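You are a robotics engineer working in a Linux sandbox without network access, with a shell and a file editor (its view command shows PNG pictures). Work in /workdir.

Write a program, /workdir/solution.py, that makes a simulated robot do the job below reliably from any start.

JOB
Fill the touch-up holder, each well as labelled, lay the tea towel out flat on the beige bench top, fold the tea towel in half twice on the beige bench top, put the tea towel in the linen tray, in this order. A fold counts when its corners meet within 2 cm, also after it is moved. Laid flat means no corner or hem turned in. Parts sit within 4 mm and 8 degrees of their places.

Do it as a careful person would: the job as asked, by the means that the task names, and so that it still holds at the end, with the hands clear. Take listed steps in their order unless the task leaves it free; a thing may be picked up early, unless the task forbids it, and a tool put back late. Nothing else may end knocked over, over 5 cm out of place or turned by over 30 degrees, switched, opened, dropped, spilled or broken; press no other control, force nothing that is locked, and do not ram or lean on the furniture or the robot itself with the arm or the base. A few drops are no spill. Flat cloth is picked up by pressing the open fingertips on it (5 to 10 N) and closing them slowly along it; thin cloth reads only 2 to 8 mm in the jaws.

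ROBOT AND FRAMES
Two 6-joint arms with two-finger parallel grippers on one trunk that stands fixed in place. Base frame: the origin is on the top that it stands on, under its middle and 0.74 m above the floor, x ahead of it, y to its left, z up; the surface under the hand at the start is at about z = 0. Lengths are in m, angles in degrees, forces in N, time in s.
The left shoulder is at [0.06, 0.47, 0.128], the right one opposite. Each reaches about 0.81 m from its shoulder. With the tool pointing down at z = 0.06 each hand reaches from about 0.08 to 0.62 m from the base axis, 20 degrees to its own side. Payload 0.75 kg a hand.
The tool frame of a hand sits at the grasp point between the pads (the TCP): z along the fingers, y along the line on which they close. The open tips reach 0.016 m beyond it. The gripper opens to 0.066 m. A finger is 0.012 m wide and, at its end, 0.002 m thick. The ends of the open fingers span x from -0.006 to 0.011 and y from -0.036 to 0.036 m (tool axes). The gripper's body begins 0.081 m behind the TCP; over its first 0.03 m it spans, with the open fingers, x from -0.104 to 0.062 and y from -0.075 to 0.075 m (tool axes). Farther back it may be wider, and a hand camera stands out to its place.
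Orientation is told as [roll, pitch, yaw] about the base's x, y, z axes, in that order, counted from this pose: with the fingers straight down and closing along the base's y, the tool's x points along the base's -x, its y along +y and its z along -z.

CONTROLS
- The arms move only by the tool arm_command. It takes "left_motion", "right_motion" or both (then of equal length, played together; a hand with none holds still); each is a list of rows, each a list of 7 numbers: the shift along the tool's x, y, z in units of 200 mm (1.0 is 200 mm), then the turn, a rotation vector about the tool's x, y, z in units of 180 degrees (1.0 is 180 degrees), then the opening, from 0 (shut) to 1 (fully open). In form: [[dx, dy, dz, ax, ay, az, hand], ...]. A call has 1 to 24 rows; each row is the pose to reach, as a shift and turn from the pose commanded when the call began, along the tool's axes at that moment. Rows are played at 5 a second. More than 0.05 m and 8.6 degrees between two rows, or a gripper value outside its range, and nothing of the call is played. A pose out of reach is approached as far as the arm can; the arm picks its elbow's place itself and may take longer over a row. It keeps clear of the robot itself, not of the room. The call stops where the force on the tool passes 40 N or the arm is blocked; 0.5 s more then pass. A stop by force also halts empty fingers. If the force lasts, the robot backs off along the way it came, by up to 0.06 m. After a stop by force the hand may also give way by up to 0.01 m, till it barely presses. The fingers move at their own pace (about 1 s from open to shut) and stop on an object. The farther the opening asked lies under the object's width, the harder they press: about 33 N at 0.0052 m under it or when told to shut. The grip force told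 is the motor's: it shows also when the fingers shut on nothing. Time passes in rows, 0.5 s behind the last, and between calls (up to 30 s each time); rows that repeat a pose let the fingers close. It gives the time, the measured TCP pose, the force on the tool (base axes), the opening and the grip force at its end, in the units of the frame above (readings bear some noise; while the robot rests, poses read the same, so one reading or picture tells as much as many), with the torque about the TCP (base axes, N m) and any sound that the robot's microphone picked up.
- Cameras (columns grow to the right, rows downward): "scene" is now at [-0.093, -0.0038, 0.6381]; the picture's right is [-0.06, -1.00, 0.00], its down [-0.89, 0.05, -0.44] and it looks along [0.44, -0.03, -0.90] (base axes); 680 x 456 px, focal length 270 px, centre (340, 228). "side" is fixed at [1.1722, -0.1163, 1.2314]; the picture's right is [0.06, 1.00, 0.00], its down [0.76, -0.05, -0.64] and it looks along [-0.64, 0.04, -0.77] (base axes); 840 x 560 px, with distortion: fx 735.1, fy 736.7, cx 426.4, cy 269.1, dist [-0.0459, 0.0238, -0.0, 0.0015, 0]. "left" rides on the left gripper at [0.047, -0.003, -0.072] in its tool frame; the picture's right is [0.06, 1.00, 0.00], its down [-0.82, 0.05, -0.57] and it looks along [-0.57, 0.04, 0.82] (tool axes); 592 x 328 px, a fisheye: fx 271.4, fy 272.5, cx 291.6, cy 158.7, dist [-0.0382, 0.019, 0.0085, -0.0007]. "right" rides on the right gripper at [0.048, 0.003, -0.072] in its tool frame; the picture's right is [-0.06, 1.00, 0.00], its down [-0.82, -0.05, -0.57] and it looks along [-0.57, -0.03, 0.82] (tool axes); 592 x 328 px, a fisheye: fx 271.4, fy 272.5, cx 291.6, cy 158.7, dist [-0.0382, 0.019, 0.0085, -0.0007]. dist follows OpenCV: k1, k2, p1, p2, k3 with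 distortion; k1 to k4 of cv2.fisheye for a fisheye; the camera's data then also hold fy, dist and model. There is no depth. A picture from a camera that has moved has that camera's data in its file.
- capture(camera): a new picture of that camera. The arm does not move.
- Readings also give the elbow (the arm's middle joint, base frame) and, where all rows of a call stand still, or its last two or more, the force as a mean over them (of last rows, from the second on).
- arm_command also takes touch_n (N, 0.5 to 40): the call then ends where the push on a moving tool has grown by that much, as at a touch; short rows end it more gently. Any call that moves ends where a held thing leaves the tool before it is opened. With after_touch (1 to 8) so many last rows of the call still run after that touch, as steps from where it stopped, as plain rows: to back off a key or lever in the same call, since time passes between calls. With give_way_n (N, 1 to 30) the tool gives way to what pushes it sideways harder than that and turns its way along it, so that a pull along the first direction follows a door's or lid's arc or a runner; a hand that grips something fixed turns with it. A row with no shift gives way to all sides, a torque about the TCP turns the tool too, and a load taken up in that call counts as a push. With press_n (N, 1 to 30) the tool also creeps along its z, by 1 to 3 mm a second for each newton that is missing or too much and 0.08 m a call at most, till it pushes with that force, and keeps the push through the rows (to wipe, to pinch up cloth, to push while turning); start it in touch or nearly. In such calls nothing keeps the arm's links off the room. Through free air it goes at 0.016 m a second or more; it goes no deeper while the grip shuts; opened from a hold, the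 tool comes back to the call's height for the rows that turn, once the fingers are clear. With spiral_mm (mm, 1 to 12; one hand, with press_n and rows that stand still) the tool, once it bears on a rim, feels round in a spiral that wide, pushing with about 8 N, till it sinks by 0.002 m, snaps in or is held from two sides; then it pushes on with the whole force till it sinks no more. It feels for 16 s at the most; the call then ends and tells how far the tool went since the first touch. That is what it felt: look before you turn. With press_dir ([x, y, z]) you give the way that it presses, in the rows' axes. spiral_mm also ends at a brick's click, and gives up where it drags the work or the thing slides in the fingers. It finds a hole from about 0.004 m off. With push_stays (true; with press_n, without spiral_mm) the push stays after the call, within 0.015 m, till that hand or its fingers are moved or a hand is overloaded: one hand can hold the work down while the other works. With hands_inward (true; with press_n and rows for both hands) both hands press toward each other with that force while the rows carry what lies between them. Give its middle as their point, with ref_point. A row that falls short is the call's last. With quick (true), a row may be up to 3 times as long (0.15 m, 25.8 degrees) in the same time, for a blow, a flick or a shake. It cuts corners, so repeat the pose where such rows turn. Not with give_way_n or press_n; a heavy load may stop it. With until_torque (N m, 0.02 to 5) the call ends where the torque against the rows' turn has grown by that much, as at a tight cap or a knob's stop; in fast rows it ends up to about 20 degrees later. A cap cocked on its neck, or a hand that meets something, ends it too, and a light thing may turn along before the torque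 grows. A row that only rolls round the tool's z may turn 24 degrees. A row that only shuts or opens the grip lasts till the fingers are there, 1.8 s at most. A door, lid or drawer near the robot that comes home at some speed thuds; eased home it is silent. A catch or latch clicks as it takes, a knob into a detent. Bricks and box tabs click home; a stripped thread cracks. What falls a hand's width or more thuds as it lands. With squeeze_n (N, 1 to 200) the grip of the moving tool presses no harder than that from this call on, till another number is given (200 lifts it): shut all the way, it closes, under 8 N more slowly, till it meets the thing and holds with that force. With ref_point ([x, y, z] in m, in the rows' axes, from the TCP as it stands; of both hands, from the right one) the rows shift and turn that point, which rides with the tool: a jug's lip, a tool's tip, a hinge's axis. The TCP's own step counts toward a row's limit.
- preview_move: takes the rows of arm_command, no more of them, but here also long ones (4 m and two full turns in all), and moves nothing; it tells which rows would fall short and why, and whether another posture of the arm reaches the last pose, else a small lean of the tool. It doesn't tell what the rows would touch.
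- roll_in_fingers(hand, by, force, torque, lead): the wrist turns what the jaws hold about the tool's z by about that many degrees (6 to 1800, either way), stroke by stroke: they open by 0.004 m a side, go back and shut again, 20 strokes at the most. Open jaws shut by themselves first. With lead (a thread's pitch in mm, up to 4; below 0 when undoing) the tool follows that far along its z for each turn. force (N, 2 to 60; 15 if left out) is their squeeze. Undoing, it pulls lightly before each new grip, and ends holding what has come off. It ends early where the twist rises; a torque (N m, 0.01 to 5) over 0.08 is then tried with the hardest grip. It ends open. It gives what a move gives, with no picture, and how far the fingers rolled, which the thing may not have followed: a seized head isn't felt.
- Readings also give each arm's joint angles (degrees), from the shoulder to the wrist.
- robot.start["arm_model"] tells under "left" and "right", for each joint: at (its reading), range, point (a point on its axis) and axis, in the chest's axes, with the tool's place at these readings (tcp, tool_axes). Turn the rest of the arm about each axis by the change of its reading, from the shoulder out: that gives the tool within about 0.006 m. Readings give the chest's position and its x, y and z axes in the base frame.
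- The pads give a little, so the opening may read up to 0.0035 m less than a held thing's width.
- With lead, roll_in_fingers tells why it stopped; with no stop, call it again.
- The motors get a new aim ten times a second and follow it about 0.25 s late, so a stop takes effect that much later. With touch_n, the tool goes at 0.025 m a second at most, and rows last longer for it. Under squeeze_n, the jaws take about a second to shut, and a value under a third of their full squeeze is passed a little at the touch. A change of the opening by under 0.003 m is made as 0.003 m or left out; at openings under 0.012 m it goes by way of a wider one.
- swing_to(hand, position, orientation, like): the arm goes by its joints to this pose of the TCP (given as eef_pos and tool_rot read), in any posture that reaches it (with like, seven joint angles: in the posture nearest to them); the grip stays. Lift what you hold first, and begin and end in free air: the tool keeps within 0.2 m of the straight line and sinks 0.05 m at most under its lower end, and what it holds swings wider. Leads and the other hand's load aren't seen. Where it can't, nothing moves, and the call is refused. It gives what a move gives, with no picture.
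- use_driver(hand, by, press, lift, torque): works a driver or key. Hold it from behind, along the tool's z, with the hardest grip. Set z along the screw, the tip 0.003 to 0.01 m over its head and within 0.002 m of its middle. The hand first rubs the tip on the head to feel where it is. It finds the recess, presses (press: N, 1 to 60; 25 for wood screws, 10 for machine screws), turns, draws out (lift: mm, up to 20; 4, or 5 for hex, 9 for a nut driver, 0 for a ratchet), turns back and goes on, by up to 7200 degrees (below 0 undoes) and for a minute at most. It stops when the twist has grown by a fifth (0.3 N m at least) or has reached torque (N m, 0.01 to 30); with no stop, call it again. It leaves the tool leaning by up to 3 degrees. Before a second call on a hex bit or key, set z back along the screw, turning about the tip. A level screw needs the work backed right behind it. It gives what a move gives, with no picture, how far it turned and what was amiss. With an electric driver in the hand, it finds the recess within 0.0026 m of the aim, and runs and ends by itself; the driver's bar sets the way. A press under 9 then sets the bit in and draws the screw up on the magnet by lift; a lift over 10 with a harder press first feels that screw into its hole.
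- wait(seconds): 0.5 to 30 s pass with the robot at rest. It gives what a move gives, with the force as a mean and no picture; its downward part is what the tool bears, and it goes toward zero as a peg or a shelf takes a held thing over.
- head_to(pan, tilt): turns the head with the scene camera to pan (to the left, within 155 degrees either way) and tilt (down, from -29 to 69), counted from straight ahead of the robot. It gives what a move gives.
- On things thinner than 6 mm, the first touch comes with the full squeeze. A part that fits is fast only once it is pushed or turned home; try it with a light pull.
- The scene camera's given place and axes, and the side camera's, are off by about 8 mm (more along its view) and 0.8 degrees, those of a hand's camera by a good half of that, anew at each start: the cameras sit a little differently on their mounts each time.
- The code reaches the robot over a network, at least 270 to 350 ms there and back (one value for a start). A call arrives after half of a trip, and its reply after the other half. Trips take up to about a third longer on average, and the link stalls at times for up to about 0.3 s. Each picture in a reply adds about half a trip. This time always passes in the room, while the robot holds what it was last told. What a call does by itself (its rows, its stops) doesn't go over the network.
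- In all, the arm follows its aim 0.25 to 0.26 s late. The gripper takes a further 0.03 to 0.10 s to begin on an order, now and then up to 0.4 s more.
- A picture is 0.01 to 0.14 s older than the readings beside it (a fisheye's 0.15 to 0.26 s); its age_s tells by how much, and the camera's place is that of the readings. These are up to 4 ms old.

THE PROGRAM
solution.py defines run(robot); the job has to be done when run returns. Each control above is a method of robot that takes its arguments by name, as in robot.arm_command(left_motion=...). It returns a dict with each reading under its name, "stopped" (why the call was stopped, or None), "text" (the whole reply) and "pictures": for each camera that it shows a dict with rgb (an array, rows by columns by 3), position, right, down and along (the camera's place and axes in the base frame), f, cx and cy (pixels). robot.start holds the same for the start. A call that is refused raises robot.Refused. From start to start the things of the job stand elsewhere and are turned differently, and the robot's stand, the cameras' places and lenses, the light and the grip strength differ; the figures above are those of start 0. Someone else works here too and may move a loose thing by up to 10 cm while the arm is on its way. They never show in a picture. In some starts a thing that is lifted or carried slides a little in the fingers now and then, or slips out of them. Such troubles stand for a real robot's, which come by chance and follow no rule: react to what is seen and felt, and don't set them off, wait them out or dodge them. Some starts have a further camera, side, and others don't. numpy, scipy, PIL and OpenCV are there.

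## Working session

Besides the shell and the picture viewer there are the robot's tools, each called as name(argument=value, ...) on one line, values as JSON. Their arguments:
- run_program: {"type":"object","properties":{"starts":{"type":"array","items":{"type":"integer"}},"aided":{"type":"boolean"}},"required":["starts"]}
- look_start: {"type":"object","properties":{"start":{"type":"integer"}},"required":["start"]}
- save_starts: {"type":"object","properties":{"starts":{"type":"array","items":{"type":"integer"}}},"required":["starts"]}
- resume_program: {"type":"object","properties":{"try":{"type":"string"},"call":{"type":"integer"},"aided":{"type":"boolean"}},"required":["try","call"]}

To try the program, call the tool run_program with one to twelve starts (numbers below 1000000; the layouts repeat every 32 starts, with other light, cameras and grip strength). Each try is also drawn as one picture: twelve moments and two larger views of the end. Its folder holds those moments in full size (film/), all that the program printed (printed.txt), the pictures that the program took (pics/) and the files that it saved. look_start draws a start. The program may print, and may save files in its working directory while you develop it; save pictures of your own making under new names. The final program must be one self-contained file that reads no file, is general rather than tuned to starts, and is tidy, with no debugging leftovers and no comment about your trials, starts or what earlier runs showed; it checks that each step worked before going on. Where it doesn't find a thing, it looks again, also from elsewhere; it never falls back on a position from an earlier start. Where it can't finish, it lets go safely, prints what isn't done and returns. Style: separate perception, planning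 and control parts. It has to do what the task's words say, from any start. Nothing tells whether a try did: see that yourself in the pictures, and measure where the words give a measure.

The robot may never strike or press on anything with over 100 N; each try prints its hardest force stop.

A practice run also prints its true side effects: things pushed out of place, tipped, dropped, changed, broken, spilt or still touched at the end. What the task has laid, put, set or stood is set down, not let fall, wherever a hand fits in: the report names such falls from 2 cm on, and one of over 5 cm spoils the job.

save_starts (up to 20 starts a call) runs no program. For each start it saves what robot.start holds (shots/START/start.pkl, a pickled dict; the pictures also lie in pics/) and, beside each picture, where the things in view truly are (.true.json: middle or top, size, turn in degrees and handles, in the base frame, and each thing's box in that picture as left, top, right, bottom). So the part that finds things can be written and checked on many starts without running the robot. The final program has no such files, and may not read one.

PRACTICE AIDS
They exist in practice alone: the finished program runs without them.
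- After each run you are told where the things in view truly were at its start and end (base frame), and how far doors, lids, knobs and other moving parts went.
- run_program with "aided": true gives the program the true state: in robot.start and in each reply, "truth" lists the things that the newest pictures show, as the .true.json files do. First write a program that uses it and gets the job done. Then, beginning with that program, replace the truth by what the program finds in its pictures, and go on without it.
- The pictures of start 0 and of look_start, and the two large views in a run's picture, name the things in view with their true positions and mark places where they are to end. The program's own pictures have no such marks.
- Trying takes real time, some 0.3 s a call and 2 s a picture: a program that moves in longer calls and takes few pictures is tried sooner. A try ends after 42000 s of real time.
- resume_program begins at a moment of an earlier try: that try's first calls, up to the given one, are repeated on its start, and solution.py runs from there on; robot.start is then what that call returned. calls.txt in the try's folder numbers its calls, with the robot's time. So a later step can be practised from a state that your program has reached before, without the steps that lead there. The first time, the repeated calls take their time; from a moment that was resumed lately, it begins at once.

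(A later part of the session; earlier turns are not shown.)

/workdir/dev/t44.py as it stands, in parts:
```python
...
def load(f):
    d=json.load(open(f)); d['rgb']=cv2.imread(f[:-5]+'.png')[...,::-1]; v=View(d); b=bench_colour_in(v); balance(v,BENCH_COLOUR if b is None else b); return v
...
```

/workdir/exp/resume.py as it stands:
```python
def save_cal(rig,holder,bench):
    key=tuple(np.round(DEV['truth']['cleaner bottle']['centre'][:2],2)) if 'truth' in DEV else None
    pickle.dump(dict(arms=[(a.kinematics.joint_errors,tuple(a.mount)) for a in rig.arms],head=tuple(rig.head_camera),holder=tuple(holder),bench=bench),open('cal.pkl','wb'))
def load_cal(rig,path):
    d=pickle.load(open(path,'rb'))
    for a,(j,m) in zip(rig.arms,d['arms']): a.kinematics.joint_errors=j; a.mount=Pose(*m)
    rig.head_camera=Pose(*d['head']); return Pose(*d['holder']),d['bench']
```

```bash
cd /workdir; cat src/40_control.py src/41_control_cloth.py src/50_setup.py
```

```text
# ======================================================================================
# Control: moving the arms and taking pictures
# ======================================================================================

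ROW_TIME = 0.2
MAX_ROWS = 24
MAX_STEP = 0.045
MAX_TURN = np.radians(8.0)


class Trouble(Exception):
    """A step could not be done."""


class Arm:
    """One arm's latest readings and the pose that it was last told to take."""

    def __init__(self, side, reply):
        self.side = side
        self.kinematics = Kinematics(side)
        self.note(reply)
        self.command, self.command_known = self.read, False
        self.told_gap = min(self.gap, FULL_GAP)
        self.mount = None

    def note(self, reply):
        def reading(name):
            return np.array(reply[self.side + "_" + name], float)

        R = Rotation.from_euler("xyz", reading("tool_rot"), degrees=True).as_matrix() @ FINGERS_DOWN
        self.read = Pose(reading("eef_pos"), R)
        self.angles = reading("joint angles")
        self.joints = self.kinematics.from_readings(self.angles)
        self.gap = float(reading("finger_gap"))
        self.force, self.torque = reading("contact_force"), reading("ft_torque")

    @property
    def pose(self):
        """Where the tool truly is."""
        return self.kinematics.true_pose(self.read, self.joints)

    @property
    def aim(self):
        """Where the tool would truly be if it followed its command exactly."""
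        return self.kinematics.true_pose(self.command, self.kinematics.inverse(self.command))

    @property
    def tip(self):
        return tip_of(self.pose)

    @property
    def down(self):
        """The way down in the axes of the next call's rows."""
        return (-UP @ self.command.R).tolist()

    def parts(self):
        return arm_parts(self.kinematics, self.joints + self.kinematics.joint_errors, self.gap)

    def rows(self, poses, gaps):
        steps = [relative(self.command, pose) for pose in poses]
        return [[*(step.p / 0.2).tolist(), *(Rotation.from_matrix(step.R).as_rotvec() / np.pi).tolist(),
                 float(np.clip(gap / FULL_GAP, 0, 1))] for step, gap in zip(steps, gaps)]


def timed(routes, speed):
    """Poses, one a row, along routes of equally many corners that are to be travelled together."""
    def rows_needed(a, b):
        return max(length(b.p - a.p) / min(speed * ROW_TIME, MAX_STEP), length(turn_between(a.R, b.R)) / MAX_TURN)

    needs = np.max([[rows_needed(a, b) for a, b in zip(route, route[1:])] for route in routes], axis=0)
    reached = np.append(0.0, np.cumsum(needs + 1e-6))
    count = int(np.ceil(reached[-1]))
    places = np.interp(np.arange(1, count + 1) / count * reached[-1], reached, np.arange(len(reached)))
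    legs = np.minimum(places.astype(int), len(needs) - 1)
    return [[blend(route[leg], route[leg + 1], place - leg) for leg, place in zip(legs, places)] for route in routes]


class Rig:
    """The robot's controls, in true poses."""

    def __init__(self, robot):
        self.robot = robot
        self.left, self.right = self.arms = [Arm(side, robot.start) for side in ("left", "right")]
        self.head_camera = None
        self.bench_colours = defaultdict(list)
        DEV['robot'] = robot; DEV['rig'] = self  # dev

    def call(self, control, **arguments):
        DEV['calls'] += 1  # dev
        try:
            reply = getattr(self.robot, control)(**arguments)
        except self.robot.Refused as refusal:
            log('   REFUSED', control, refusal)  # dev
            raise Trouble(f"the robot refused a call: {refusal}") from None
        if "left_eef_pos" in reply:
            for arm in self.arms:
                arm.note(reply)
        DEV['t'] = reply.get('t', DEV['t']); DEV['reply'] = reply  # dev
        if reply.get('truth'): DEV.setdefault('truth', {}).update({t['name']: t for t in reply['truth']})  # dev
        if reply['stopped']: log('   stopped:', reply['stopped'])  # dev
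        return reply

    def play(self, tracks, gaps, **options):
        """Plays each arm's poses (as read) with its openings; returns why it stopped early, if it did."""
        count = len(next(iter(tracks.values())))
        size = int(np.ceil(count / np.ceil(count / MAX_ROWS)))
        for first in range(0, count, size):
            part = slice(first, first + size)
            motions = {arm.side + "_motion": arm.rows(poses[part], gaps[arm][part]) for arm, poses in tracks.items()}
            reply = self.call("arm_command", **motions, **options)
            stopped = reply["stopped"] or next((key for key in reply if "out of reach" in key), None)
            if stopped and not reply["stopped"]: log('   SHORT', stopped, reply[stopped])  # dev
            for arm, poses in tracks.items():
                arm.command, arm.told_gap = poses[part][-1], gaps[arm][part][-1]
                if stopped or "press_n" in options:
                    arm.command, arm.command_known = arm.read, False
            if stopped:
                return stopped
        return None

    def travel(self, routes, speed=0.22, gap=None, rest=0, **options):
        """Takes each arm through its true poses; rest rows at the end stand still."""
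        tracks = timed([[arm.command] + [arm.kinematics.read_pose(pose) for pose in route]
                        for arm, route in routes.items()], speed)
        tracks = {arm: track + track[-1:] * rest for arm, track in zip(routes, tracks)}
        gaps = {arm: [arm.told_gap if gap is None else gap] * len(track) for arm, track in tracks.items()}
        return self.play(tracks, gaps, **options)

    def move(self, arm, *route, **options):
        return self.travel({arm: route}, **options)

    def shift(self, arm, offset, **options):
        """Moves the command by an offset in base axes."""
        aim = arm.aim
        return self.move(arm, Pose(aim.p + offset, aim.R), **options)

    def home_in(self, arm, goal, **options):
        """Moves so that the tool itself comes to the goal, if it trails its command as it does now."""
        aim, pose = arm.aim, arm.pose
        return self.move(arm, Pose(goal.p + aim.p - pose.p, aim.R @ pose.R.T @ goal.R), **options)

    def grip(self, arms, gap, rows=1, **options):
        """Takes the fingers to a gap, evenly over some rows."""
        gaps = {arm: np.linspace(min(arm.gap, FULL_GAP), gap, rows + 1)[1:] for arm in arms}
        return self.play({arm: [arm.command] * rows for arm in arms}, gaps, **options)

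    def swing(self, arm, pose):
        """Goes to a nearby pose by the joints, which also makes the command known again."""
        read = arm.kinematics.read_pose(pose)
        orientation = Rotation.from_matrix(read.R @ FINGERS_DOWN).as_euler("xyz", degrees=True)
        stopped = self.call("swing_to", hand=arm.side, position=read.p.tolist(), orientation=orientation.tolist(),
                            like=arm.angles.tolist())["stopped"]
        arm.command, arm.command_known = (arm.read, False) if stopped else (read, True)
        return stopped

    def regain_command(self, arm):
        if not arm.command_known:
            with contextlib.suppress(Trouble):
                self.swing(arm, arm.aim)

    def capture(self, camera):
        return View(self.call("capture", camera=camera)["pictures"][camera])

    def _balanced(self, view, camera, bare_bench):
        """Sets a view's colours by the bench in it if that lies bare, or else by the camera's earlier pictures."""
        earlier = self.bench_colours[camera]
        bench = bench_colour_in(view) if bare_bench or not earlier else None
        if bench is None:
            bench = np.median(earlier or [BENCH_COLOUR], axis=0)
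        else:
            earlier.append(bench)
        balance(view, bench)
        DEV['view'] = view  # dev
        return view

    def look(self, arm, bare_bench=True):
        """A picture from an arm's hand camera, with the robot's own parts marked as in the way."""
        view = self.capture(arm.side)
        view.pose = compose(arm.pose, arm.mount or relative(arm.read, view.given))
        block(view, [placed(arm.pose, part) for part in finger_parts(arm.gap)], margin=4)
        block(view, self.other(arm).parts())
        return self._balanced(view, arm.side, bare_bench)

    def overview(self, bare_bench=True):
        """A picture from the head camera, with the arms marked as in the way."""
        view = self.capture("scene")
        view.pose = self.head_camera or view.given
        block(view, self.left.parts() + self.right.parts())
        return self._balanced(view, "scene", bare_bench)

    def other(self, arm):
        return self.right if arm is self.left else self.left


# ======================================================================================
# Control: touching, pinching and laying cloth
# ======================================================================================

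EMPTY_GAP = 0.0009


class ClothHands:
    """The moves of the two hands on cloth."""

    def __init__(self, rig):
        self.rig, self.room = rig, None

    @staticmethod
    def hand(arm):
        return Hand(arm.kinematics, arm.aim)

    def both(self):
        return [self.hand(arm) for arm in self.rig.arms]

    def go_to(self, arm, goal, gap):
        route = plan_transfer(self.room, self.hand(arm), goal, max(gap, arm.gap), self.hand(self.rig.other(arm)))
        stopped = self.rig.move(arm, *route, gap=gap, rest=2)
        self.rig.regain_command(arm)
        if stopped:
            raise Trouble(f"the {arm.side} arm was stopped on its way")

    def park(self, *arms):
        for arm in sorted(arms, key=lambda arm: arm.kinematics.mirror * arm.tip[1]):
            goal = parking_pose(arm.kinematics)
            if length(arm.aim.p - goal.p) > 0.03:
                self.go_to(arm, goal, FULL_GAP)

    def rise(self, arms, height):
        self.rig.travel({arm: [moved(arm.aim, height * UP)] for arm in arms}, speed=0.1, rest=1)
        for arm in arms:
            self.rig.regain_command(arm)

    # Taking hold

    def touch(self, arm, goal):
        """Comes down from over the goal till the fingertips bear."""
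        self.rig.home_in(arm, moved(goal, 0.018 * UP), speed=0.05)
        self.rig.home_in(arm, moved(goal, -0.012 * UP), touch_n=5)

    def touch_exactly(self, arm, goal):
        """Touches down, and again while the fingers are off the goal along the line on which they close."""
        across, shift = goal.R[:, 1], np.zeros(3)
        for attempt in range(4):
            self.touch(arm, moved(goal, shift))
            miss = (arm.tip - tip_of(goal)) @ across
            log('   touch', arm.side, 'miss %.1f' % (miss * 1000), ((arm.tip - tip_of(goal)) * 1000).round(1))  # dev
            if abs(miss) < 0.0018 + 0.0005 * attempt or attempt == 3:
                return
            shift -= 0.8 * miss * across
            self.rise([arm], HOVER)

    def press(self, arm, force, tilt=0.0):
        """Presses the fingertips down, after tilting the line between them by an angle; the push stays."""
        goal = pivoted(arm.command, tip_of(arm.command), np.append(np.zeros(3), tilt * self.tilt_axis(arm.command)))
        self.rig.play({arm: [goal] * 3}, {arm: [arm.told_gap] * 3}, press_n=force, press_dir=arm.down, push_stays=True)

    @staticmethod
    def tilt_axis(pose):
        return unit(np.cross(pose.R[:, 1], UP))

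    def level(self, arm, force):
        """Presses, and tilts the hand till both fingertips bear about alike."""
        step, limits, nudge = 0.0, {}, np.radians(0.35)
        hist = []  # dev
        for attempt in range(7):
            self.press(arm, force, step)
            tilt = np.arcsin(arm.pose.R[2, 1])
            lopsided = -(arm.torque @ self.tilt_axis(arm.pose)) / max(arm.force[2], 3.0) / (arm.gap / 2)
            hist.append('%.2f/%.2f/%.0f' % (np.degrees(tilt), lopsided, arm.force[2]))  # dev
            side, step = np.sign(lopsided), 0.0
            if abs(lopsided) < 0.5:
                if arm.force[2] <= 0.5 * force:
                    continue
                if abs(tilt) < 0.02:
                    break
            limits[side] = tilt
            if len(limits) == 2:
                step = -side * np.clip(np.ptp(list(limits.values())) / 2, 0.002, 0.008)
            else:
                step = -side * max(tilt * side + 0.5 * nudge, nudge * (1 + 0.5 * attempt))
        log('   level', arm.side, *hist, 'at', arm.tip)  # dev

    def shut(self, arms, force):
        """Closes the fingers slowly along the cloth while they press on it."""
        for _ in range(5):
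            rows = max(1, int(max(arm.gap for arm in arms) / 0.004))
            way = dict(press_dir=arms[0].down) if len(arms) == 1 else {}
            stopped = self.rig.grip(arms, 0.0, rows=rows, press_n=force, **way)
            if not stopped and max(arm.gap for arm in arms) < 0.01:
                return

    def spread(self, arms, gap, force):
        """Opens the fingers while they press on the cloth, which smooths it between them."""
        way = dict(press_dir=arms[0].down) if len(arms) == 1 else {}
        self.rig.grip(arms, gap, rows=9, press_n=force, **way)

    # Moving with the cloth

    def check_hold(self, arms):
        if any(arm.gap < EMPTY_GAP for arm in arms):
            raise Trouble("the towel slipped out of the fingers")

    def carry(self, routes, speed, rest=0):
        """Takes holding hands along their routes."""
        stopped = self.rig.travel(routes, speed=speed, rest=rest)
        self.check_hold(routes)
        if stopped:
            raise Trouble("an arm was stopped with the towel")

    def carry_pair(self, routes, speed, rest=0):
        self.carry(dict(zip(self.rig.arms, routes)), speed, rest)

    def lay(self, routes):
        """Takes holding hands through their poses one by one, making up for how far they sag."""
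        for poses in zip(*routes.values()):
            sags = [np.clip(arm.aim.p[2] - arm.pose.p[2], -0.005, 0.035) for arm in routes]
            self.carry({arm: [moved(pose, sag * UP)] for arm, pose, sag in zip(routes, poses, sags)}, speed=0.08)
            log('     lay', *[(arm.tip * 1000).round() for arm in routes], 'want z %.0f' % (tip_of(poses[0])[2] * 1000), *[arm.gap for arm in routes])  # dev

    def pull_taut(self, step, longest, ease=0.002):
        """Draws the holding hands apart till the cloth holds them back, and eases off; returns their span."""
        left, right = self.rig.arms
        lags = []
        spans = []  # dev
        while length(left.tip - right.tip) < longest and len(lags) < 25:
            outward = at(unit((left.tip - right.tip)[:2]), 0.0)
            self.carry_pair([[moved(left.aim, step * outward)], [moved(right.aim, -step * outward)]], 0.03, rest=1)
            lags.append((left.command.p - left.read.p - right.command.p + right.read.p) @ outward)
            spans.append(length(left.tip - right.tip))  # dev
            if len(lags) > 2 and lags[-1] - min(lags[1:][-5:]) > 0.9 * step:
                self.carry_pair([[moved(left.aim, -ease * outward)], [moved(right.aim, ease * outward)]], 0.03)
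                break
        log('   pull', np.round(spans, 3), np.round(lags, 4) * 1000, left.gap, right.gap)  # dev
        return length(left.tip - right.tip)

    def slide(self, routes, force):
        """Sets shut fingers on the cloth at the start of their routes and drags it along."""
        for arm, route in routes.items():
            self.go_to(arm, moved(route[0], HOVER * UP), 0.0)
        for arm, route in routes.items():
            self.touch(arm, route[0])
        misses = {arm: arm.tip - tip_of(route[0]) for arm, route in routes.items()}
        for poses in list(zip(*routes.values()))[1:]:
            steps = {arm: [moved(pose, at(misses[arm], arm.tip[2] - tip_of(pose)[2]))] for arm, pose in zip(routes, poses)}
            if self.rig.travel(steps, speed=0.06, press_n=force):
                raise Trouble("an arm was stopped while it slid the towel")
        self.rise(list(routes), 0.04)

    def scoop(self, arm, scoop):
        """Slides the lower finger under a fold's edge and shuts the upper one onto it."""
        self.go_to(arm, moved(scoop.before, HOVER * UP), SCOOP_GAP)
        self.touch(arm, scoop.before)
        self.rig.grip([arm], SCOOP_GAP, rows=3, press_n=2, press_dir=arm.down)
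        shares = np.arange(1, 9) / 8
        ahead = at(scoop.under.p - arm.pose.p, 0.0)
        self.rig.play({arm: [moved(arm.command, share * ahead) for share in shares]}, {arm: [SCOOP_GAP] * 8},
                      press_n=2, press_dir=arm.down)
        log('   under', ((arm.pose.p - scoop.under.p) * 1000).round(1))  # dev
        self.rig.play({arm: [moved(arm.command, share * (scoop.shut.p - scoop.under.p)) for share in shares]},
                      {arm: SCOOP_GAP * (1 - shares)})
        self.rig.grip([arm], 0.0, rows=3)

    # Letting go

    def let_go(self, arms):
        self.rig.grip(arms, 0.05, rows=4)
        self.rise(arms, 0.08)

    def slip_off(self, arm, aside=0.0):
        """Lets go of a fold's edge that lies on the bench, and draws the fingers out of it."""
        self.rig.regain_command(arm)
        self.rig.move(arm, moved(arm.aim, 0.012 * UP), speed=0.01, gap=0.04)
        self.rig.move(arm, moved(arm.aim, aside - 0.04 * arm.aim.R[:, 2]), speed=0.04, rest=1)

    def give_up_hold(self):
        """Lowers whatever the hands still hold onto the lane, and lets go."""
        shut = [arm for arm in self.rig.arms if arm.told_gap == 0]
        routes = {}
        for arm in shut:
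            if arm.tip[2] > 0.06 and arm.gap > EMPTY_GAP:
                self.rig.regain_command(arm)
                lane = self.room.lane
                place = np.clip(arm.tip[:2], [0.2, lane - 0.2], [0.4, lane + 0.18])
                routes[arm] = holding_route(self.hand(arm), [at(place, max(0.7 * arm.tip[2], 0.06)), at(place, 0.05)])
        if routes:
            self.rig.travel(routes, speed=0.12)
        if shut:
            self.rig.travel({arm: [moved(arm.aim, 0.012 * UP)] for arm in shut}, speed=0.01, gap=0.04)
        self.rise([arm for arm in self.rig.arms if arm.tip[2] < 0.08] or shut or self.rig.arms[:1], 0.05)


# ======================================================================================
# The job: getting the cameras and the arms to agree
# ======================================================================================

HEAD_TILT_DEGREES = 62.0


def park(rig, *arms):
    """Raises the hands and takes them to the sides, out of the head camera's way."""
    def route(arm):
        start = raised(arm.aim, max(arm.aim.p[2], SAFE_HEIGHT + 0.01))
        return [start] + arc(arm.kinematics, start, parking_pose(arm.kinematics))

    rig.travel({arm: route(arm) for arm in arms})
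    for arm in arms:
        rig.regain_command(arm)


def measure_mount(rig, arm):
    view = rig.capture(arm.side)
    arm.mount = find_camera_mount(view, relative(arm.read, view.given), arm.gap)
    return arm.mount is not None


def calibrate(rig, holder):
    """Learns the errors of both arms from pictures of the holder; returns the holder's pose."""
    sightings = []
    for arm in rig.arms:
        poses = calibration_poses(arm.kinematics, at(holder.p, HOLDER_TOP), 7)
        for y in (0.2, 0.3, 0.1):
            rig.move(arm, Pose(np.array([0.28, -y * arm.kinematics.mirror, SAFE_HEIGHT]), pointing_down(0.0)),
                     gap=FULL_GAP)
            if measure_mount(rig, arm):
                break
        else:
            raise Trouble(f"the {arm.side} camera does not show the fingertips")
        mount = arm.mount
        for pose in poses:
            rig.move(arm, pose, rest=1)
            view = rig.look(arm)
            yaws = heading(holder.R[:, 0]) + np.radians(np.arange(-9, 10, 3))
            rough, score = search_holder(view, holder.p, 0.08, yaws, 0.003)
            log('sighting', arm.side, arm.pose.p, (rough.p - holder.p) * 1000, score)  # dev
            camera = camera_against_holder(view, rough, [0.01] * 3 + [0.05] * 3, (7, 5, 3, 2, 1.5))
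            show_edges('cal', view)  # dev
            if camera is not None:
                sightings.append(Sighting(arm.kinematics, arm.read, arm.joints, mount, camera))
                holder, solved = solve_calibration(sightings, holder)
                for each in rig.arms:
                    if each.kinematics in solved:
                        each.kinematics.joint_errors, each.mount = solved[each.kinematics]
        log(arm.side, 'joint errors', np.degrees(arm.kinematics.joint_errors), 'mount', arm.mount.p, 'holder', holder.p, np.degrees(heading(holder.R[:, 0])))  # dev
        park(rig, arm)
    return holder


def line_up_head(rig, view, seen, holder):
    """Corrects the head camera's pose so that it sees the holder where the hands found it."""
    camera = camera_against_holder(view, seen, [0.004, 0.004, 0.012] + [0.012] * 3, (2, 1.5, 1))
    if camera is not None:
        view.pose = rig.head_camera = compose(holder, camera)


def find_holder(rig):
    """A picture of the head camera that shows the holder, and the holder's pose in it."""
    for pan in (0.0, 12.0, -8.0):
        rig.call("head_to", pan=pan, tilt=HEAD_TILT_DEGREES)
        view = rig.overview()
        holder = holder_in_overview(view)
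        if holder is not None:
            return view, holder
    raise Trouble("the holder was not found")


def set_up(rig):
    """Calibrates on the holder, anew if that is moved meanwhile; returns its pose and the bench's edges."""
    for arm in rig.arms:
        rig.regain_command(arm)
    park(rig, *rig.arms)
    _, before = find_holder(rig)
    for _ in range(3):
        holder = calibrate(rig, before)
        view, after = find_holder(rig)
        if length(after.p - before.p) < 0.004 and length(turn_between(after.R, before.R)) < 0.03:
            line_up_head(rig, view, after, holder)
            return holder, find_bench(view)
        before = after
    raise Trouble("the holder does not stay in its place")
```

```bash
cd /workdir; cat src/51_fill.py; cat exp/r1.py exp/r2.py; cat dev/L.sh
```

```text
# ======================================================================================
# The job: filling the holder
# ======================================================================================

class Stock:
    """What is known of where the holder and the containers are."""

    def __init__(self, arms, holder, bench):
        self.arms, self.holder, self.bench = arms, holder, bench
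        self.loose, self.seated, self.astray = {}, set(), set()

    def missing(self):
        return [kind for kind in KINDS if kind not in self.seated and kind not in self.loose]

    def seat(self, kind):
        return seat_in(self.holder, kind)

    def obstacles(self, without=None):
        containers = {**self.loose, **{kind: self.seat(kind) for kind in self.seated}}
        containers.pop(without, None)
        return Obstacles(self.arms, self.holder, containers)

    def on_holder(self, points):
        return (np.abs((points[..., :2] - self.holder.p[:2]) @ self.holder.R[:2, :2]) < HOLDER_HALF).all(axis=-1)

    def on_bench(self, points):
        xy = points[..., :2]
        off_robot = (length(xy) > 0.06) & (length(xy - self.arms[0].shoulder[:2]) > 0.10)
        return ~self.on_holder(xy) & off_robot & ((xy < self.bench) & (xy > [-0.09, -0.26])).all(axis=-1)

    def hide_seated(self, view):
        block(view, [part for kind in self.seated for part in container_parts(kind, self.seat(kind))])

    def find(self, view, centre=np.zeros(2), reach=1.0):
        """The containers that a view shows within reach of a place; those gone astray may lie anywhere."""
        def within(area):
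            return lambda points: area(points) & (length(points[..., :2] - centre[:2]) < reach)

        self.hide_seated(view)
        candidates = []
        for kind in set(KINDS) - self.seated:
            candidates += container_candidates(view, kind, within(self.on_bench), 0.0, kind in self.astray)
            if kind in self.astray:
                candidates += container_candidates(view, kind, within(self.on_holder), HOLDER_TOP, True)
        return best_candidates(candidates)

    def survey(self, view):
        """Starts afresh from a picture of the head camera."""
        seen = holder_in_overview(view, self.seated) or self.holder
        if length(seen.p - self.holder.p) > 0.003 or length(turn_between(seen.R, self.holder.R)) > 0.04:
            self.holder = seen
        found = self.find(view)
        for kind, (pose, score) in found.items(): log('survey', kind.name, pose.p, '%.2f' % score, 'stands' if stands(pose) else np.degrees(heading(pose.R[:, 2])))  # dev
        self.loose = {kind: pose for kind, (pose, score) in found.items() if score > 0.35}

    def update_near(self, view, point):
        """Notes the containers that a hand camera shows near a point; returns their kinds."""
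        noted = set()
        for kind, (pose, score) in self.find(view, point, 0.14).items():
            as_known = kind in self.loose and length(pose.p - self.loose[kind].p) < 0.015
            if as_known or score > 0.5:
                fit = refine_resting(view, kind, pose)
                log('  near', kind.name, fit.pose.p, '%.2f %.2f' % (score, fit.share), as_known, 'stands' if stands(pose) else np.degrees(heading(fit.pose.R[:, 2])))  # dev
                if fit.share > (0.4 if as_known else 0.55):
                    self.loose[kind] = fit.pose
                    noted.add(kind)
        return noted

    def track_holder(self, view):
        """Corrects the holder's pose from a hand camera's picture; false if it is not about where it was."""
        self.hide_seated(view)
        camera = camera_against_holder(view, self.holder, [0.002, 0.002, 0.0007, 0.003, 0.003, 0.008],
                                       (5, 3, 2, 1.5), share=0.55)
        show_edges('holder', view)  # dev
        if camera is not None:
            R = view.pose.R @ camera.R.T
            self.holder = Pose(view.pose.p - R @ camera.p, R)
        return camera is not None


class Filling:
    """Puts the containers into their wells with the left hand."""

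    SEARCH_SPOTS = np.array([(0.25, 0.45), (0.45, 0.52), (0.25, 0.28), (0.06, 0.26), (0.10, 0.10), (0.30, 0.08)])
    TRIES = 6

    def __init__(self, rig, holder, bench):
        self.rig, self.arm, self.kinematics = rig, rig.left, rig.left.kinematics
        self.stock = Stock([arm.kinematics for arm in rig.arms], holder, bench)
        self.kind = self.held = None

    def run(self):
        failures = dict.fromkeys(KINDS, 0)
        self.look_round()
        while any(failures[kind] < self.TRIES for kind in self.stock.loose):
            kind = self.next_kind(failures)
            try:
                self.handle(kind)
            except Trouble as trouble:
                log('TROUBLE', trouble, DEV.get('truth', {}).get(kind.name))  # dev
                failures[kind] += 1
                self.stock.astray.add(kind)
                self.empty_hand()
                self.look_round()
        park(self.rig, self.arm)
        left_out = [kind.name for kind in KINDS if kind not in self.stock.seated]
        if left_out:
            raise Trouble("not in the holder: " + ", ".join(left_out))

    def handle(self, kind):
        """Takes a container to its well or, if it lies, to where it can stand."""
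        self.look_at(kind)
        standing = stands(self.stock.loose[kind])
        self.take(kind)
        if standing:
            setting = self.carry_to_well()
            self.insert(setting.pose.R)
            self.let_go(setting.gap)
            self.check_seated(kind)
        else:
            self.set_aside()
            raise Trouble(f"the {kind.name} has to be taken anew")

    # Finding and choosing

    def look_round(self):
        """Surveys the bench with the head camera, and with the hand's camera while containers are missing."""
        park(self.rig, self.arm)
        view = self.rig.overview()
        dump('survey', dict(view=view_state(view), holder=tuple(self.stock.holder), bench=self.stock.bench, truth=DEV.get('truth')))  # dev
        self.stock.survey(view)
        self.stock.astray.update(self.stock.missing())
        for spot in at(self.SEARCH_SPOTS, 0.0):
            if self.stock.missing():
                for pose in calibration_poses(self.kinematics, spot, 1):
                    self.cross_to(pose, gap=FULL_GAP)
                    self.stock.update_near(self.rig.look(self.arm), spot)

    def plan(self, kind):
        obstacles, container = self.stock.obstacles(without=kind), self.stock.loose[kind]
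        if stands(container):
            return plan_grasp(self.kinematics, obstacles, kind, container, self.stock.seat(kind))
        return plan_righting(self.kinematics, obstacles, kind, container)

    def next_kind(self, failures):
        """The lowest container that the hand has room to take."""
        rooms = {}
        for kind in sorted(self.stock.loose, key=lambda kind: (failures[kind] // 2, kind.height)):
            if failures[kind] < self.TRIES:
                grasp = self.plan(kind)
                room = grasp.clearance if grasp else -1.0
                if room > 0.007:
                    return kind
                rooms[kind] = room - 0.005 * failures[kind]
        return max(rooms, key=rooms.get)

    # Taking and leaving a container

    def cross_to(self, goal, **options):
        load = container_parts(self.kind, self.held) if self.kind else []
        points = np.vstack([hand_skin(round(max(self.arm.gap, options.get("gap", 0.0)), 3))] + load)
        route = plan_crossing(self.kinematics, self.stock.obstacles(), points, self.arm.pose, goal)
        if self.rig.move(self.arm, *route, rest=1, **options):
            raise Trouble("the arm was stopped on its way")
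        self.rig.regain_command(self.arm)

    def look_at(self, kind):
        """Looks at the container from above, and again while it is not where it was thought to be."""
        for _ in range(3):
            grasp, before = self.plan(kind), self.stock.loose[kind]
            if grasp is None:
                raise Trouble(f"the {kind.name} is out of reach")
            self.cross_to(raised(grasp.pose, 0.16), gap=FULL_GAP)
            if kind not in self.stock.update_near(self.rig.look(self.arm), before.p):
                break
            if length(self.stock.loose[kind].p - before.p) < 0.015:
                return
        raise Trouble(f"the {kind.name} is not where it was")

    def take(self, kind):
        rig, arm, known = self.rig, self.arm, self.stock.loose[kind]
        grasp = self.plan(kind)
        if grasp is None or grasp.clearance < 0.0:
            raise Trouble(f"there is no room to take the {kind.name}")
        log('TAKE', kind.name, grasp.pose.p, 'clearance %.3f' % grasp.clearance, np.degrees(turn_between(FINGERS_DOWN, grasp.pose.R)).round())  # dev
        top = np.vstack(container_parts(kind, known))[:, 2].max()
        over = raised(grasp.pose, top + TIP_LENGTH + 0.014)
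        if length(turn_between(arm.aim.R, over.R)) > 0.5:
            self.cross_to(raised(over, 0.16))
        rig.move(arm, raised(over, max(arm.aim.p[2], over.p[2] + 0.025)), gap=grasp.gap)
        rig.move(arm, over, speed=0.1)
        view = rig.look(arm)
        container, score = search_near(view, coloured_like(view, kind), kind, known, 0.005, 0.001)
        container, share, _ = refine_resting(view, kind, container)
        log('  over', (container.p - known.p) * 1000, '%.2f %.2f' % (score, share)); show_edges('over', view)  # dev
        if score < 0.25:
            raise Trouble(f"the {kind.name} is not where it was")
        goal = compose(container, relative(known, grasp.pose))
        rig.home_in(arm, raised(goal, over.p[2] - 0.008), speed=0.06)
        rig.home_in(arm, goal, touch_n=9)
        log('  at grasp', (arm.pose.p - goal.p) * 1000)  # dev
        if arm.pose.p[2] > goal.p[2] + 0.008:
            raise Trouble(f"the fingers met something on the way to the {kind.name}")
        rig.grip([arm], 0.0, squeeze_n=200)
        held = relative(arm.pose, container)
        self.check_grip(kind)
        self.kind, self.held = kind, Pose(held.p * [1, 0, 1], held.R)
        del self.stock.loose[kind]
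        rig.shift(arm, 0.045 * UP, speed=0.12, rest=1)
        self.look_in_hand()

    def check_grip(self, kind):
        if not -0.005 < self.arm.gap - 2 * kind.radius < 0.003:
            self.kind = None
            raise Trouble(f"the {kind.name} is not in the fingers")

    def look_in_hand(self):
        """Notes how the container now sits in the fingers; returns the picture."""
        view = self.rig.look(self.arm)
        self.check_grip(self.kind)
        self.held = find_held(view, self.kind, self.arm.pose, self.held) or self.held
        block(view, container_parts(self.kind, compose(self.arm.pose, self.held)))
        return view

    def let_go(self, gap):
        self.rig.grip([self.arm], gap)
        self.kind = None
        self.rig.shift(self.arm, 0.085 * UP, speed=0.1, rest=1)

    def set_aside(self):
        """Leaves the held container on a free part of the bench."""
        setting = plan_setting_aside(self.kinematics, self.stock.obstacles(), self.kind, self.held)
        if setting is None:
            raise Trouble(f"there is no place for the {self.kind.name}")
        goal = setting.pose
        self.cross_to(raised(goal, goal.p[2] + 0.07))
        self.rig.move(self.arm, raised(goal, goal.p[2] + 0.03), speed=0.1)
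        self.rig.home_in(self.arm, raised(goal, goal.p[2] - 0.015), touch_n=4)
        self.let_go(setting.gap)

    def empty_hand(self):
        if self.kind is not None and self.arm.gap > 0.01:
            self.set_aside()
        elif self.arm.told_gap == 0:
            self.let_go(min(self.arm.gap + 0.012, FULL_GAP))
        self.kind = None

    # Setting a container into its well

    def carry_to_well(self):
        """Brings the container over its well; returns the plan for setting it."""
        stock, kind = self.stock, self.kind
        for _ in range(3):
            setting = plan_setting(self.kinematics, stock.obstacles(), kind, self.held, stock.seat(kind).p)
            if setting is None:
                raise Trouble(f"the well of the {kind.name} is out of reach")
            self.cross_to(raised(setting.pose, setting.pose.p[2] + 0.07))
            if stock.track_holder(self.look_in_hand()):
                return setting
            park(self.rig, self.arm)
            stock.survey(self.rig.overview())
            stock.loose.pop(kind, None)
        raise Trouble("the holder is not where it was")

    def hover(self, R, height, shift=0.0):
        """The tool pose that holds the container over its well, its bottom at a height over the holder."""
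        return tool_for(self.held, placed(self.stock.holder, at(WELLS[self.kind], HOLDER_TOP + height)) + shift, R)

    def offset(self):
        """Where the container's bottom is from the middle of its well's mouth."""
        return compose(self.arm.pose, self.held).p - placed(self.stock.holder, at(WELLS[self.kind], HOLDER_TOP))

    def line_up(self, R):
        """Brings the bottom to just over the well, always by the same approach so that the joints trail alike."""
        aside = 0.006 * at(left_of(direction(self.kinematics.azimuth(self.arm.pose.p))), 0.0)
        shift, height = np.zeros(3), 0.012
        for attempt in range(5):
            self.rig.move(self.arm, self.hover(R, 0.05, shift + aside), self.hover(R, 0.025, shift),
                          self.hover(R, height, shift), speed=0.08, rest=1)
            if attempt == 0 and not self.stock.track_holder(self.look_in_hand()):
                raise Trouble("the holder is not where it was")
            offset = self.offset()
            log('  line', (offset * 1000).round(1))  # dev
            if length(offset[:2]) < 0.0008 + 0.0002 * attempt:
                break
            shift, height = shift - 0.7 / (1 + 0.4 * attempt) * (offset - height * UP), 0.007

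    def insert(self, R):
        rig, arm = self.rig, self.arm
        depth = HOLDER_TOP - WELL_FLOOR
        for attempt in range(4):
            self.line_up(R)
            rig.shift(arm, -(self.offset()[2] + depth + 0.006) * UP, touch_n=7)
            log('  down', (self.offset() * 1000).round(1), arm.force)  # dev
            if attempt and self.offset()[2] > -0.0015:
                rig.grip([arm], 0.0, rows=2, press_n=6, spiral_mm=2, press_dir=arm.down)
                log('  spiral', (self.offset() * 1000).round(1), arm.force)  # dev
            for _ in range(2):
                if 0.005 - depth < self.offset()[2] < -0.0015:
                    rig.home_in(arm, self.hover(R, -depth - 0.006), touch_n=12)
                    log('  on down', (self.offset() * 1000).round(1), arm.force)  # dev
            self.check_grip(self.kind)
            if self.offset()[2] < 0.009 - depth:
                return
            rig.shift(arm, 0.06 * UP, speed=0.08)
            rig.regain_command(arm)
        raise Trouble(f"the {self.kind.name} does not go into its well")

    def check_seated(self, kind):
        """Looks whether the container fits the floor of its well better than the holder's top."""
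        view, seat = self.rig.look(self.arm), self.stock.seat(kind)
        fit = coloured_like(view, kind)
        inside, on_top = (search_near(view, fit, kind, raised(seat, z), 0.004, 0.001)[1] for z in (seat.p[2], HOLDER_TOP))
        log('  seated %.2f %.2f' % (inside, on_top))  # dev
        if inside < max(0.25, 0.8 * on_top):
            raise Trouble(f"the {kind.name} is not in its well")
        self.stock.seated.add(kind)
exec(open('/workdir/exp/resume.py').read())
def resume(robot,cal,folds=0):
    rig=Rig(robot); holder,bench=load_cal(rig,cal); save_cal(rig,holder,bench)
    for a in rig.arms: a.told_gap=FULL_GAP if a.gap>0.02 else 0.0; rig.regain_command(a)
    rig.overview()
    stock=Stock([a.kinematics for a in rig.arms],holder,bench); stock.seated=set(KINDS)
    job=TowelJob(rig,stock); job.folds=folds
    return rig,job
exec(open('/workdir/exp/r1.py').read())
def run(robot):
    rig,job=resume(robot,'/workdir/runs/016_start0/cal.pkl'); job.STEPS=5
    try: job.run()
    except Trouble as t: print('END',t)
#!/bin/bash
# usage: L.sh [run prefix] [width]
cd /workdir; d=$(ls -d runs/${1:-}* | tail -1); echo $d; grep -v "stopped in row 1 \|   lay \|  tray \[\|holder\|  corner \|  tip " $d/log.txt | sed 's/np.float64//g; s/array//g' | cut -c1-${2:-230}; tail -3 $d/printed.txt | cut -c1-300
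```

```bash
cd /workdir; dev/L.sh 070 260 | tail -50; ls runs/070_start0 | grep -i "packet\|strip"; ls runs/070_start0/pics | tail -12
```

```text
[25 732]   line left [ 6.  -1.5]
[26 732]   line right [-4.5 -7. ]
[26 732]   true ends [([-0. , -0.3]), ([2.1, 6.3])]
[28 736]    touch left miss 0.0 [-0.  -1.6 -1. ]
[32 742]    level left 0.65/1.25/13 0.15/-1.70/3 0.24/0.81/12 0.24/0.10/8 at [0.3088 0.1741 0.    ]
[34 746]    touch right miss -0.8 [0.8 0.5 1.8]
[37 750]    level right -0.68/-1.11/16 0.51/1.00/5 0.03/-0.07/10 at [ 0.297  -0.228   0.0024]
[38 762]   SHUT [0.0027, 0.0027]
[39 762] pinched TRUE [[174, -242, 1], [422, -242, 5], [437, 191, 1], [184, 194, 2]] 01 248 32 253 03 436 12 433 02 507 13 497 open 0.89 top 0.019
[42 766]   gaps [0.0027, 0.0025] [(0.017848103294916547), (0.023711587221757018)]
[47 776]    pull [0.407 0.41  0.412] [0.7 4.5 8.6] 0.0025 0.0025
[48 776] fold_hang TRUE [[442, -253, 19], [454, -249, 22], [451, 180, 21], [434, 176, 17]] 01 13 32 18 03 429 12 429 02 433 13 425 open 0.08 top 0.165
[48 776]    tips [([0.4453, 0.167 , 0.1454]), ([ 0.4433, -0.2447,  0.1487])] from left tip [439. 434. 125. 129.]
[59 790] fold_down TRUE [[334, -252, 6], [335, -247, 9], [340, 182, 3], [340, 180, 1]] 01 6 32 3 03 432 12 429 02 434 13 427 open 0.5 top 0.025
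[66 808] STEP folds 1 TRUE [[334, -252, 6], [335, -248, 9], [339, 180, 3], [339, 178, 1]] 01 5 32 3 03 430 12 428 02 432 13 426 open 0.51 top 0.009
[66 808]   head size [443. 155.] shortfall 11 area 0.067 [ 0.2621 -0.041 ] lane -0.038
[85 850] STEP folds 1 TRUE [[534, 33, 4], [530, 34, 8], [102, 73, 2], [104, 74, 1]] 01 6 32 2 03 432 12 430 02 434 13 428 open 0.51 top 0.009
[85 850]   head size [450. 151.] shortfall 9 area 0.066 [ 0.3084 -0.02  ] lane -0.038
[87 856] strip TRUE [[534, 33, 4], [530, 34, 8], [102, 73, 2], [104, 74, 1]] 01 6 32 2 03 432 12 430 02 434 13 428 open 0.51 top 0.009
[87 856]   size [436. 144.] shortfall 8 turn -4.9 [ 0.3122 -0.0138]
[87 856]    fold plan (30, 30) [ 0.178 -0.01 ] [([ 30., -95.]), ([30., 85.])] room [(0.025), (0.03)] margin [(0.08), (0.06)]
[90 863]   line left [-3.5 -1. ]
[91 863]   line right [ 9.  -7.4]
[91 863]   true ends [([-0.4, -5.1]), ([ 15. , 145.9])]
[93 868]    touch left miss 2.4 [ 2.2 -2.7  1.4]
[97 874]    touch left miss 1.7 [ 1.5 -2.7  1.3]
[98 876]    level left 0.59/0.18/4 at [0.3193 0.0443 0.0025]
[100 880]    touch right miss -0.5 [0.6 1.4 4.4]
[102 882]    level right -0.63/-0.96/4 -0.32/-0.17/8 at [ 0.3036 -0.0763  0.0053]
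[103 900]   SHUT [0.0076, 0.0045]
[104 900] pinched TRUE [[512, 38, 4], [508, 38, 8], [123, 66, 2], [124, 67, 1]] 01 6 32 2 03 389 12 386 02 390 13 385 open 0.46 top 0.026
[107 905]   gaps [0.0061, 0.0046] [(0.01354024995044148), (0.01946528807666595)]
[112 915]    pull [0.119 0.121 0.122] [ 2.1  6.4 11.4] 0.0058 0.0045
[113 915] fold_hang TRUE [[492, 60, 12], [495, 69, 27], [485, 58, 9], [489, 58, 8]] 01 18 32 4 03 5 12 23 02 8 13 23 open 0.06 top 0.226
[113 915]    tips [([0.4836, 0.051 , 0.2115]), ([ 0.4774, -0.0708,  0.2134])] from left tip [200. 186. 203. 204.]
[126 932] fold_down TRUE [[378, 56, 7], [368, 60, 10], [367, 52, 1], [377, 47, 4]] 01 11 32 12 03 10 12 12 02 13 13 17 open 0.26 top 0.03
[133 952] STEP folds 2 TRUE [[377, 56, 7], [367, 60, 10], [366, 52, 1], [376, 47, 4]] 01 11 32 12 03 10 12 12 02 13 13 17 open 0.27 top 0.017
[133 952]   head size [226. 160.] shortfall 13 area 0.034 [ 0.269 -0.02 ] lane -0.038
[135 957] packet TRUE [[377, 56, 7], [367, 60, 10], [366, 52, 1], [376, 47, 4]] 01 11 32 12 03 10 12 12 02 13 13 17 open 0.27 top 0.017
[135 957]   size [227. 161.] shortfall 15 turn -0.0 [ 0.2665 -0.0185]
[145 975] STEP folds 2 TRUE [[484, -22, 7], [474, -19, 10], [473, -27, 1], [484, -32, 4]] 01 11 32 12 03 10 12 12 02 13 13 17 open 0.27 top 0.017
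[145 975]   head size [226. 161.] shortfall 12 area 0.034 [ 0.381  -0.1027] lane -0.038
[147 980] packet TRUE [[484, -22, 7], [474, -19, 10], [473, -27, 1], [484, -32, 4]] 01 11 32 12 03 10 12 12 02 13 13 17 open 0.27 top 0.017
[147 980]   size [230. 161.] shortfall 15 turn -0.0 [ 0.377  -0.0972]
[149 984]   tray by hand [4. 4. 0.] true [0.41, -0.415, 0.004] [ 0.406 -0.412  0.   ]
[154 996]    under [-4.4 -2.6  2.8]
[156 1000]   scooped 0.0061
[158 1005] carry TRUE [[401, -27, 71], [410, -38, 80], [381, -25, 72], [390, -29, 68]] 01 17 32 11 03 12 12 33 02 20 13 25 open 0.08 top 0.288
[169 1024] in_tray TRUE [[509, -342, 12], [503, -346, 14], [502, -332, 5], [509, -338, 9]] 01 7 32 10 03 5 12 17 02 14 13 11 open 0.25 top 0.044
END the towel is not in the tray
v0087_strip.jpg
v0135_packet.jpg
v0147_packet.jpg
567_scene.json
567_scene.png
569_right.json
569_right.png
571_right.json
571_right.png
580_side.json
580_side.png
581_scene.json
581_scene.png
591_side.json
591_side.png
```

```bash
cd /workdir; python3 - <<'E'
import cv2,numpy as np
a=cv2.imread('runs/070_start0/v0135_packet.jpg'); b=cv2.imread('runs/070_start0/v0147_packet.jpg'); c=cv2.imread('runs/070_start0/pics/569_right.png')
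h=500
ims=[cv2.resize(i,(int(i.shape[1]*h/i.shape[0]),h)) for i in (a,b)]
top=np.hstack(ims); c=cv2.resize(c,(top.shape[1],int(c.shape[0]*top.shape[1]/c.shape[1])))
cv2.imwrite('tmp/a.png',np.vstack([top,c]))
E
```

```text
(no output)
```

View /workdir/tmp/a.png

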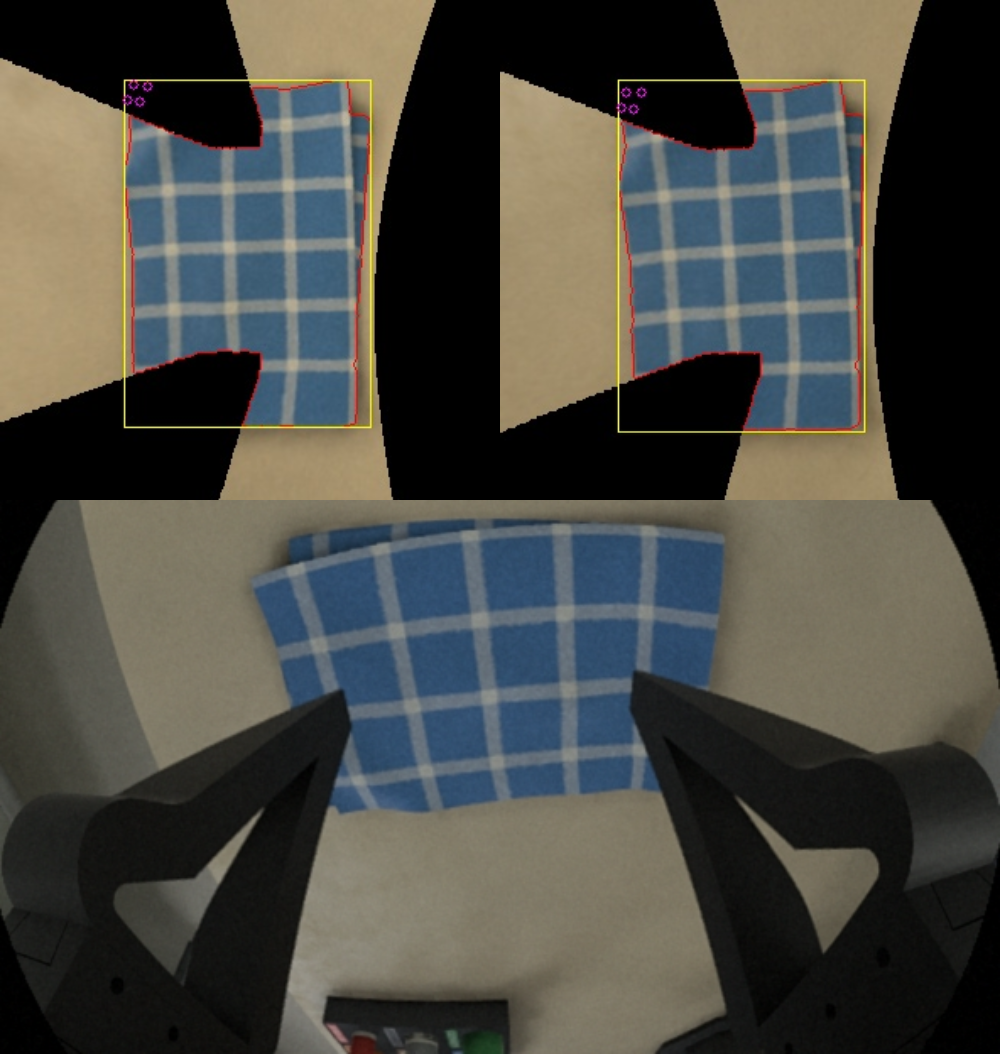

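```bash
cd /workdir; python3 - <<'E'
import json,glob,re
for s in range(32):
    f=sorted(glob.glob(f'shots/{s}/pics/*scene*.true.json'))
    if not f: print(s,'none'); continue
    t=json.load(open(f[0])); t=t if isinstance(t,list) else t.get('things',t)
    d={x['name']:x for x in t}
    if s==0: print(d.keys()); print(d['tea towel'])
    g=lambda n:[ (x.get('top') or x.get('middle')) for k,x in d.items() if n in k][:1]
    print(s,g('bench'),g('tray'),g('holder'),g('towel'),'side' if glob.glob(f'shots/{s}/pics/*side*') else '')
E
```

```text
dict_keys(['cleaner bottle', 'swab tube', 'cavity paint pot', 'primer pot', 'thinner bottle', 'polish jar', 'grease pot', 'brush tube', 'sanding paste pot', 'tea towel', 'beige bench top', 'tray', 'touch-up holder', 'linen tray'])
{'name': 'tea towel', 'centre': [0.434, -0.061, 0.021], 'corners': [[0.314, -0.132, 0.01], [0.432, -0.151, 0.018], [0.562, -0.065, 0.009], [0.45, 0.058, 0.014]], 'top_z': 0.068, 'own_corners': [[0.446, -0.108, 0.002], [0.314, -0.132, 0.01], [0.495, 0.01, 0.03], [0.559, -0.116, 0.001]], 'lies_open': 0.22, 'box': [302, 126, 374, 192]}
0 [[0.26, -0.02, 0.0]] [[0.41, -0.415, 0.004]] [None] [None] side
1 [[0.26, -0.07, 0.0]] [[0.41, -0.465, 0.004]] [None] [None] side
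2 [[0.26, -0.07, 0.0]] [[0.41, -0.465, 0.004]] [None] [None] side
3 [[0.21, -0.07, 0.0]] [[0.36, -0.465, 0.004]] [None] [None] side
4 [[0.21, -0.02, 0.0]] [[0.36, -0.415, 0.004]] [None] [None] side
5 [[0.26, -0.07, 0.0]] [[0.41, -0.465, 0.004]] [None] [None] side
6 [[0.21, -0.12, 0.0]] [[0.36, -0.515, 0.004]] [None] [None] side
7 [[0.26, -0.07, 0.0]] [[0.41, -0.465, 0.004]] [None] [None] side
8 [[0.21, -0.12, 0.0]] [[0.36, -0.515, 0.004]] [None] [None] side
9 [[0.26, -0.07, 0.0]] [[0.41, -0.465, 0.004]] [None] [None] side
10 [[0.26, -0.07, 0.0]] [[0.41, -0.465, 0.004]] [None] [None] side
11 [[0.26, -0.07, 0.0]] [[0.41, -0.465, 0.004]] [None] [None] side
12 [[0.26, -0.07, 0.0]] [[0.41, -0.465, 0.004]] [None] [None] side
13 [[0.26, -0.07, 0.0]] [[0.41, -0.465, 0.004]] [None] [None] side
14 [[0.26, -0.02, 0.0]] [[0.41, -0.415, 0.004]] [None] [None] side
15 [[0.26, -0.07, 0.0]] [[0.41, -0.465, 0.004]] [None] [None] side
16 [[0.26, -0.07, 0.0]] [[0.41, -0.465, 0.004]] [None] [None] side
17 [[0.26, -0.07, 0.0]] [[0.41, -0.465, 0.004]] [None] [None] side
18 [[0.21, -0.12, 0.0]] [[0.36, -0.515, 0.004]] [None] [None] side
19 [[0.21, -0.12, 0.0]] [[0.36, -0.515, 0.004]] [None] [None] side
20 [[0.26, -0.12, 0.0]] [[0.41, -0.515, 0.004]] [None] [None] side
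21 [[0.26, -0.07, 0.0]] [[0.41, -0.465, 0.004]] [None] [None] side
22 [[0.26, -0.07, 0.0]] [[0.41, -0.465, 0.004]] [None] [None] side
23 [[0.26, -0.07, 0.0]] [[0.41, -0.465, 0.004]] [None] [None] side
24 [[0.26, -0.07, 0.0]] [[0.41, -0.465, 0.004]] [None] [None] side
25 [[0.26, -0.12, 0.0]] [[0.41, -0.515, 0.004]] [None] [None] side
26 [[0.26, -0.07, 0.0]] [[0.41, -0.465, 0.004]] [None] [None] side
27 [[0.26, -0.07, 0.0]] [[0.41, -0.465, 0.004]] [None] [None] side
28 [[0.21, -0.07, 0.0]] [[0.36, -0.465, 0.004]] [None] [None] side
29 [[0.26, -0.07, 0.0]] [[0.41, -0.465, 0.004]] [None] [None] side
30 [[0.26, -0.07, 0.0]] [[0.41, -0.465, 0.004]] [None] [None] side
31 [[0.26, -0.07, 0.0]] [[0.41, -0.465, 0.004]] [None] [None] side
```

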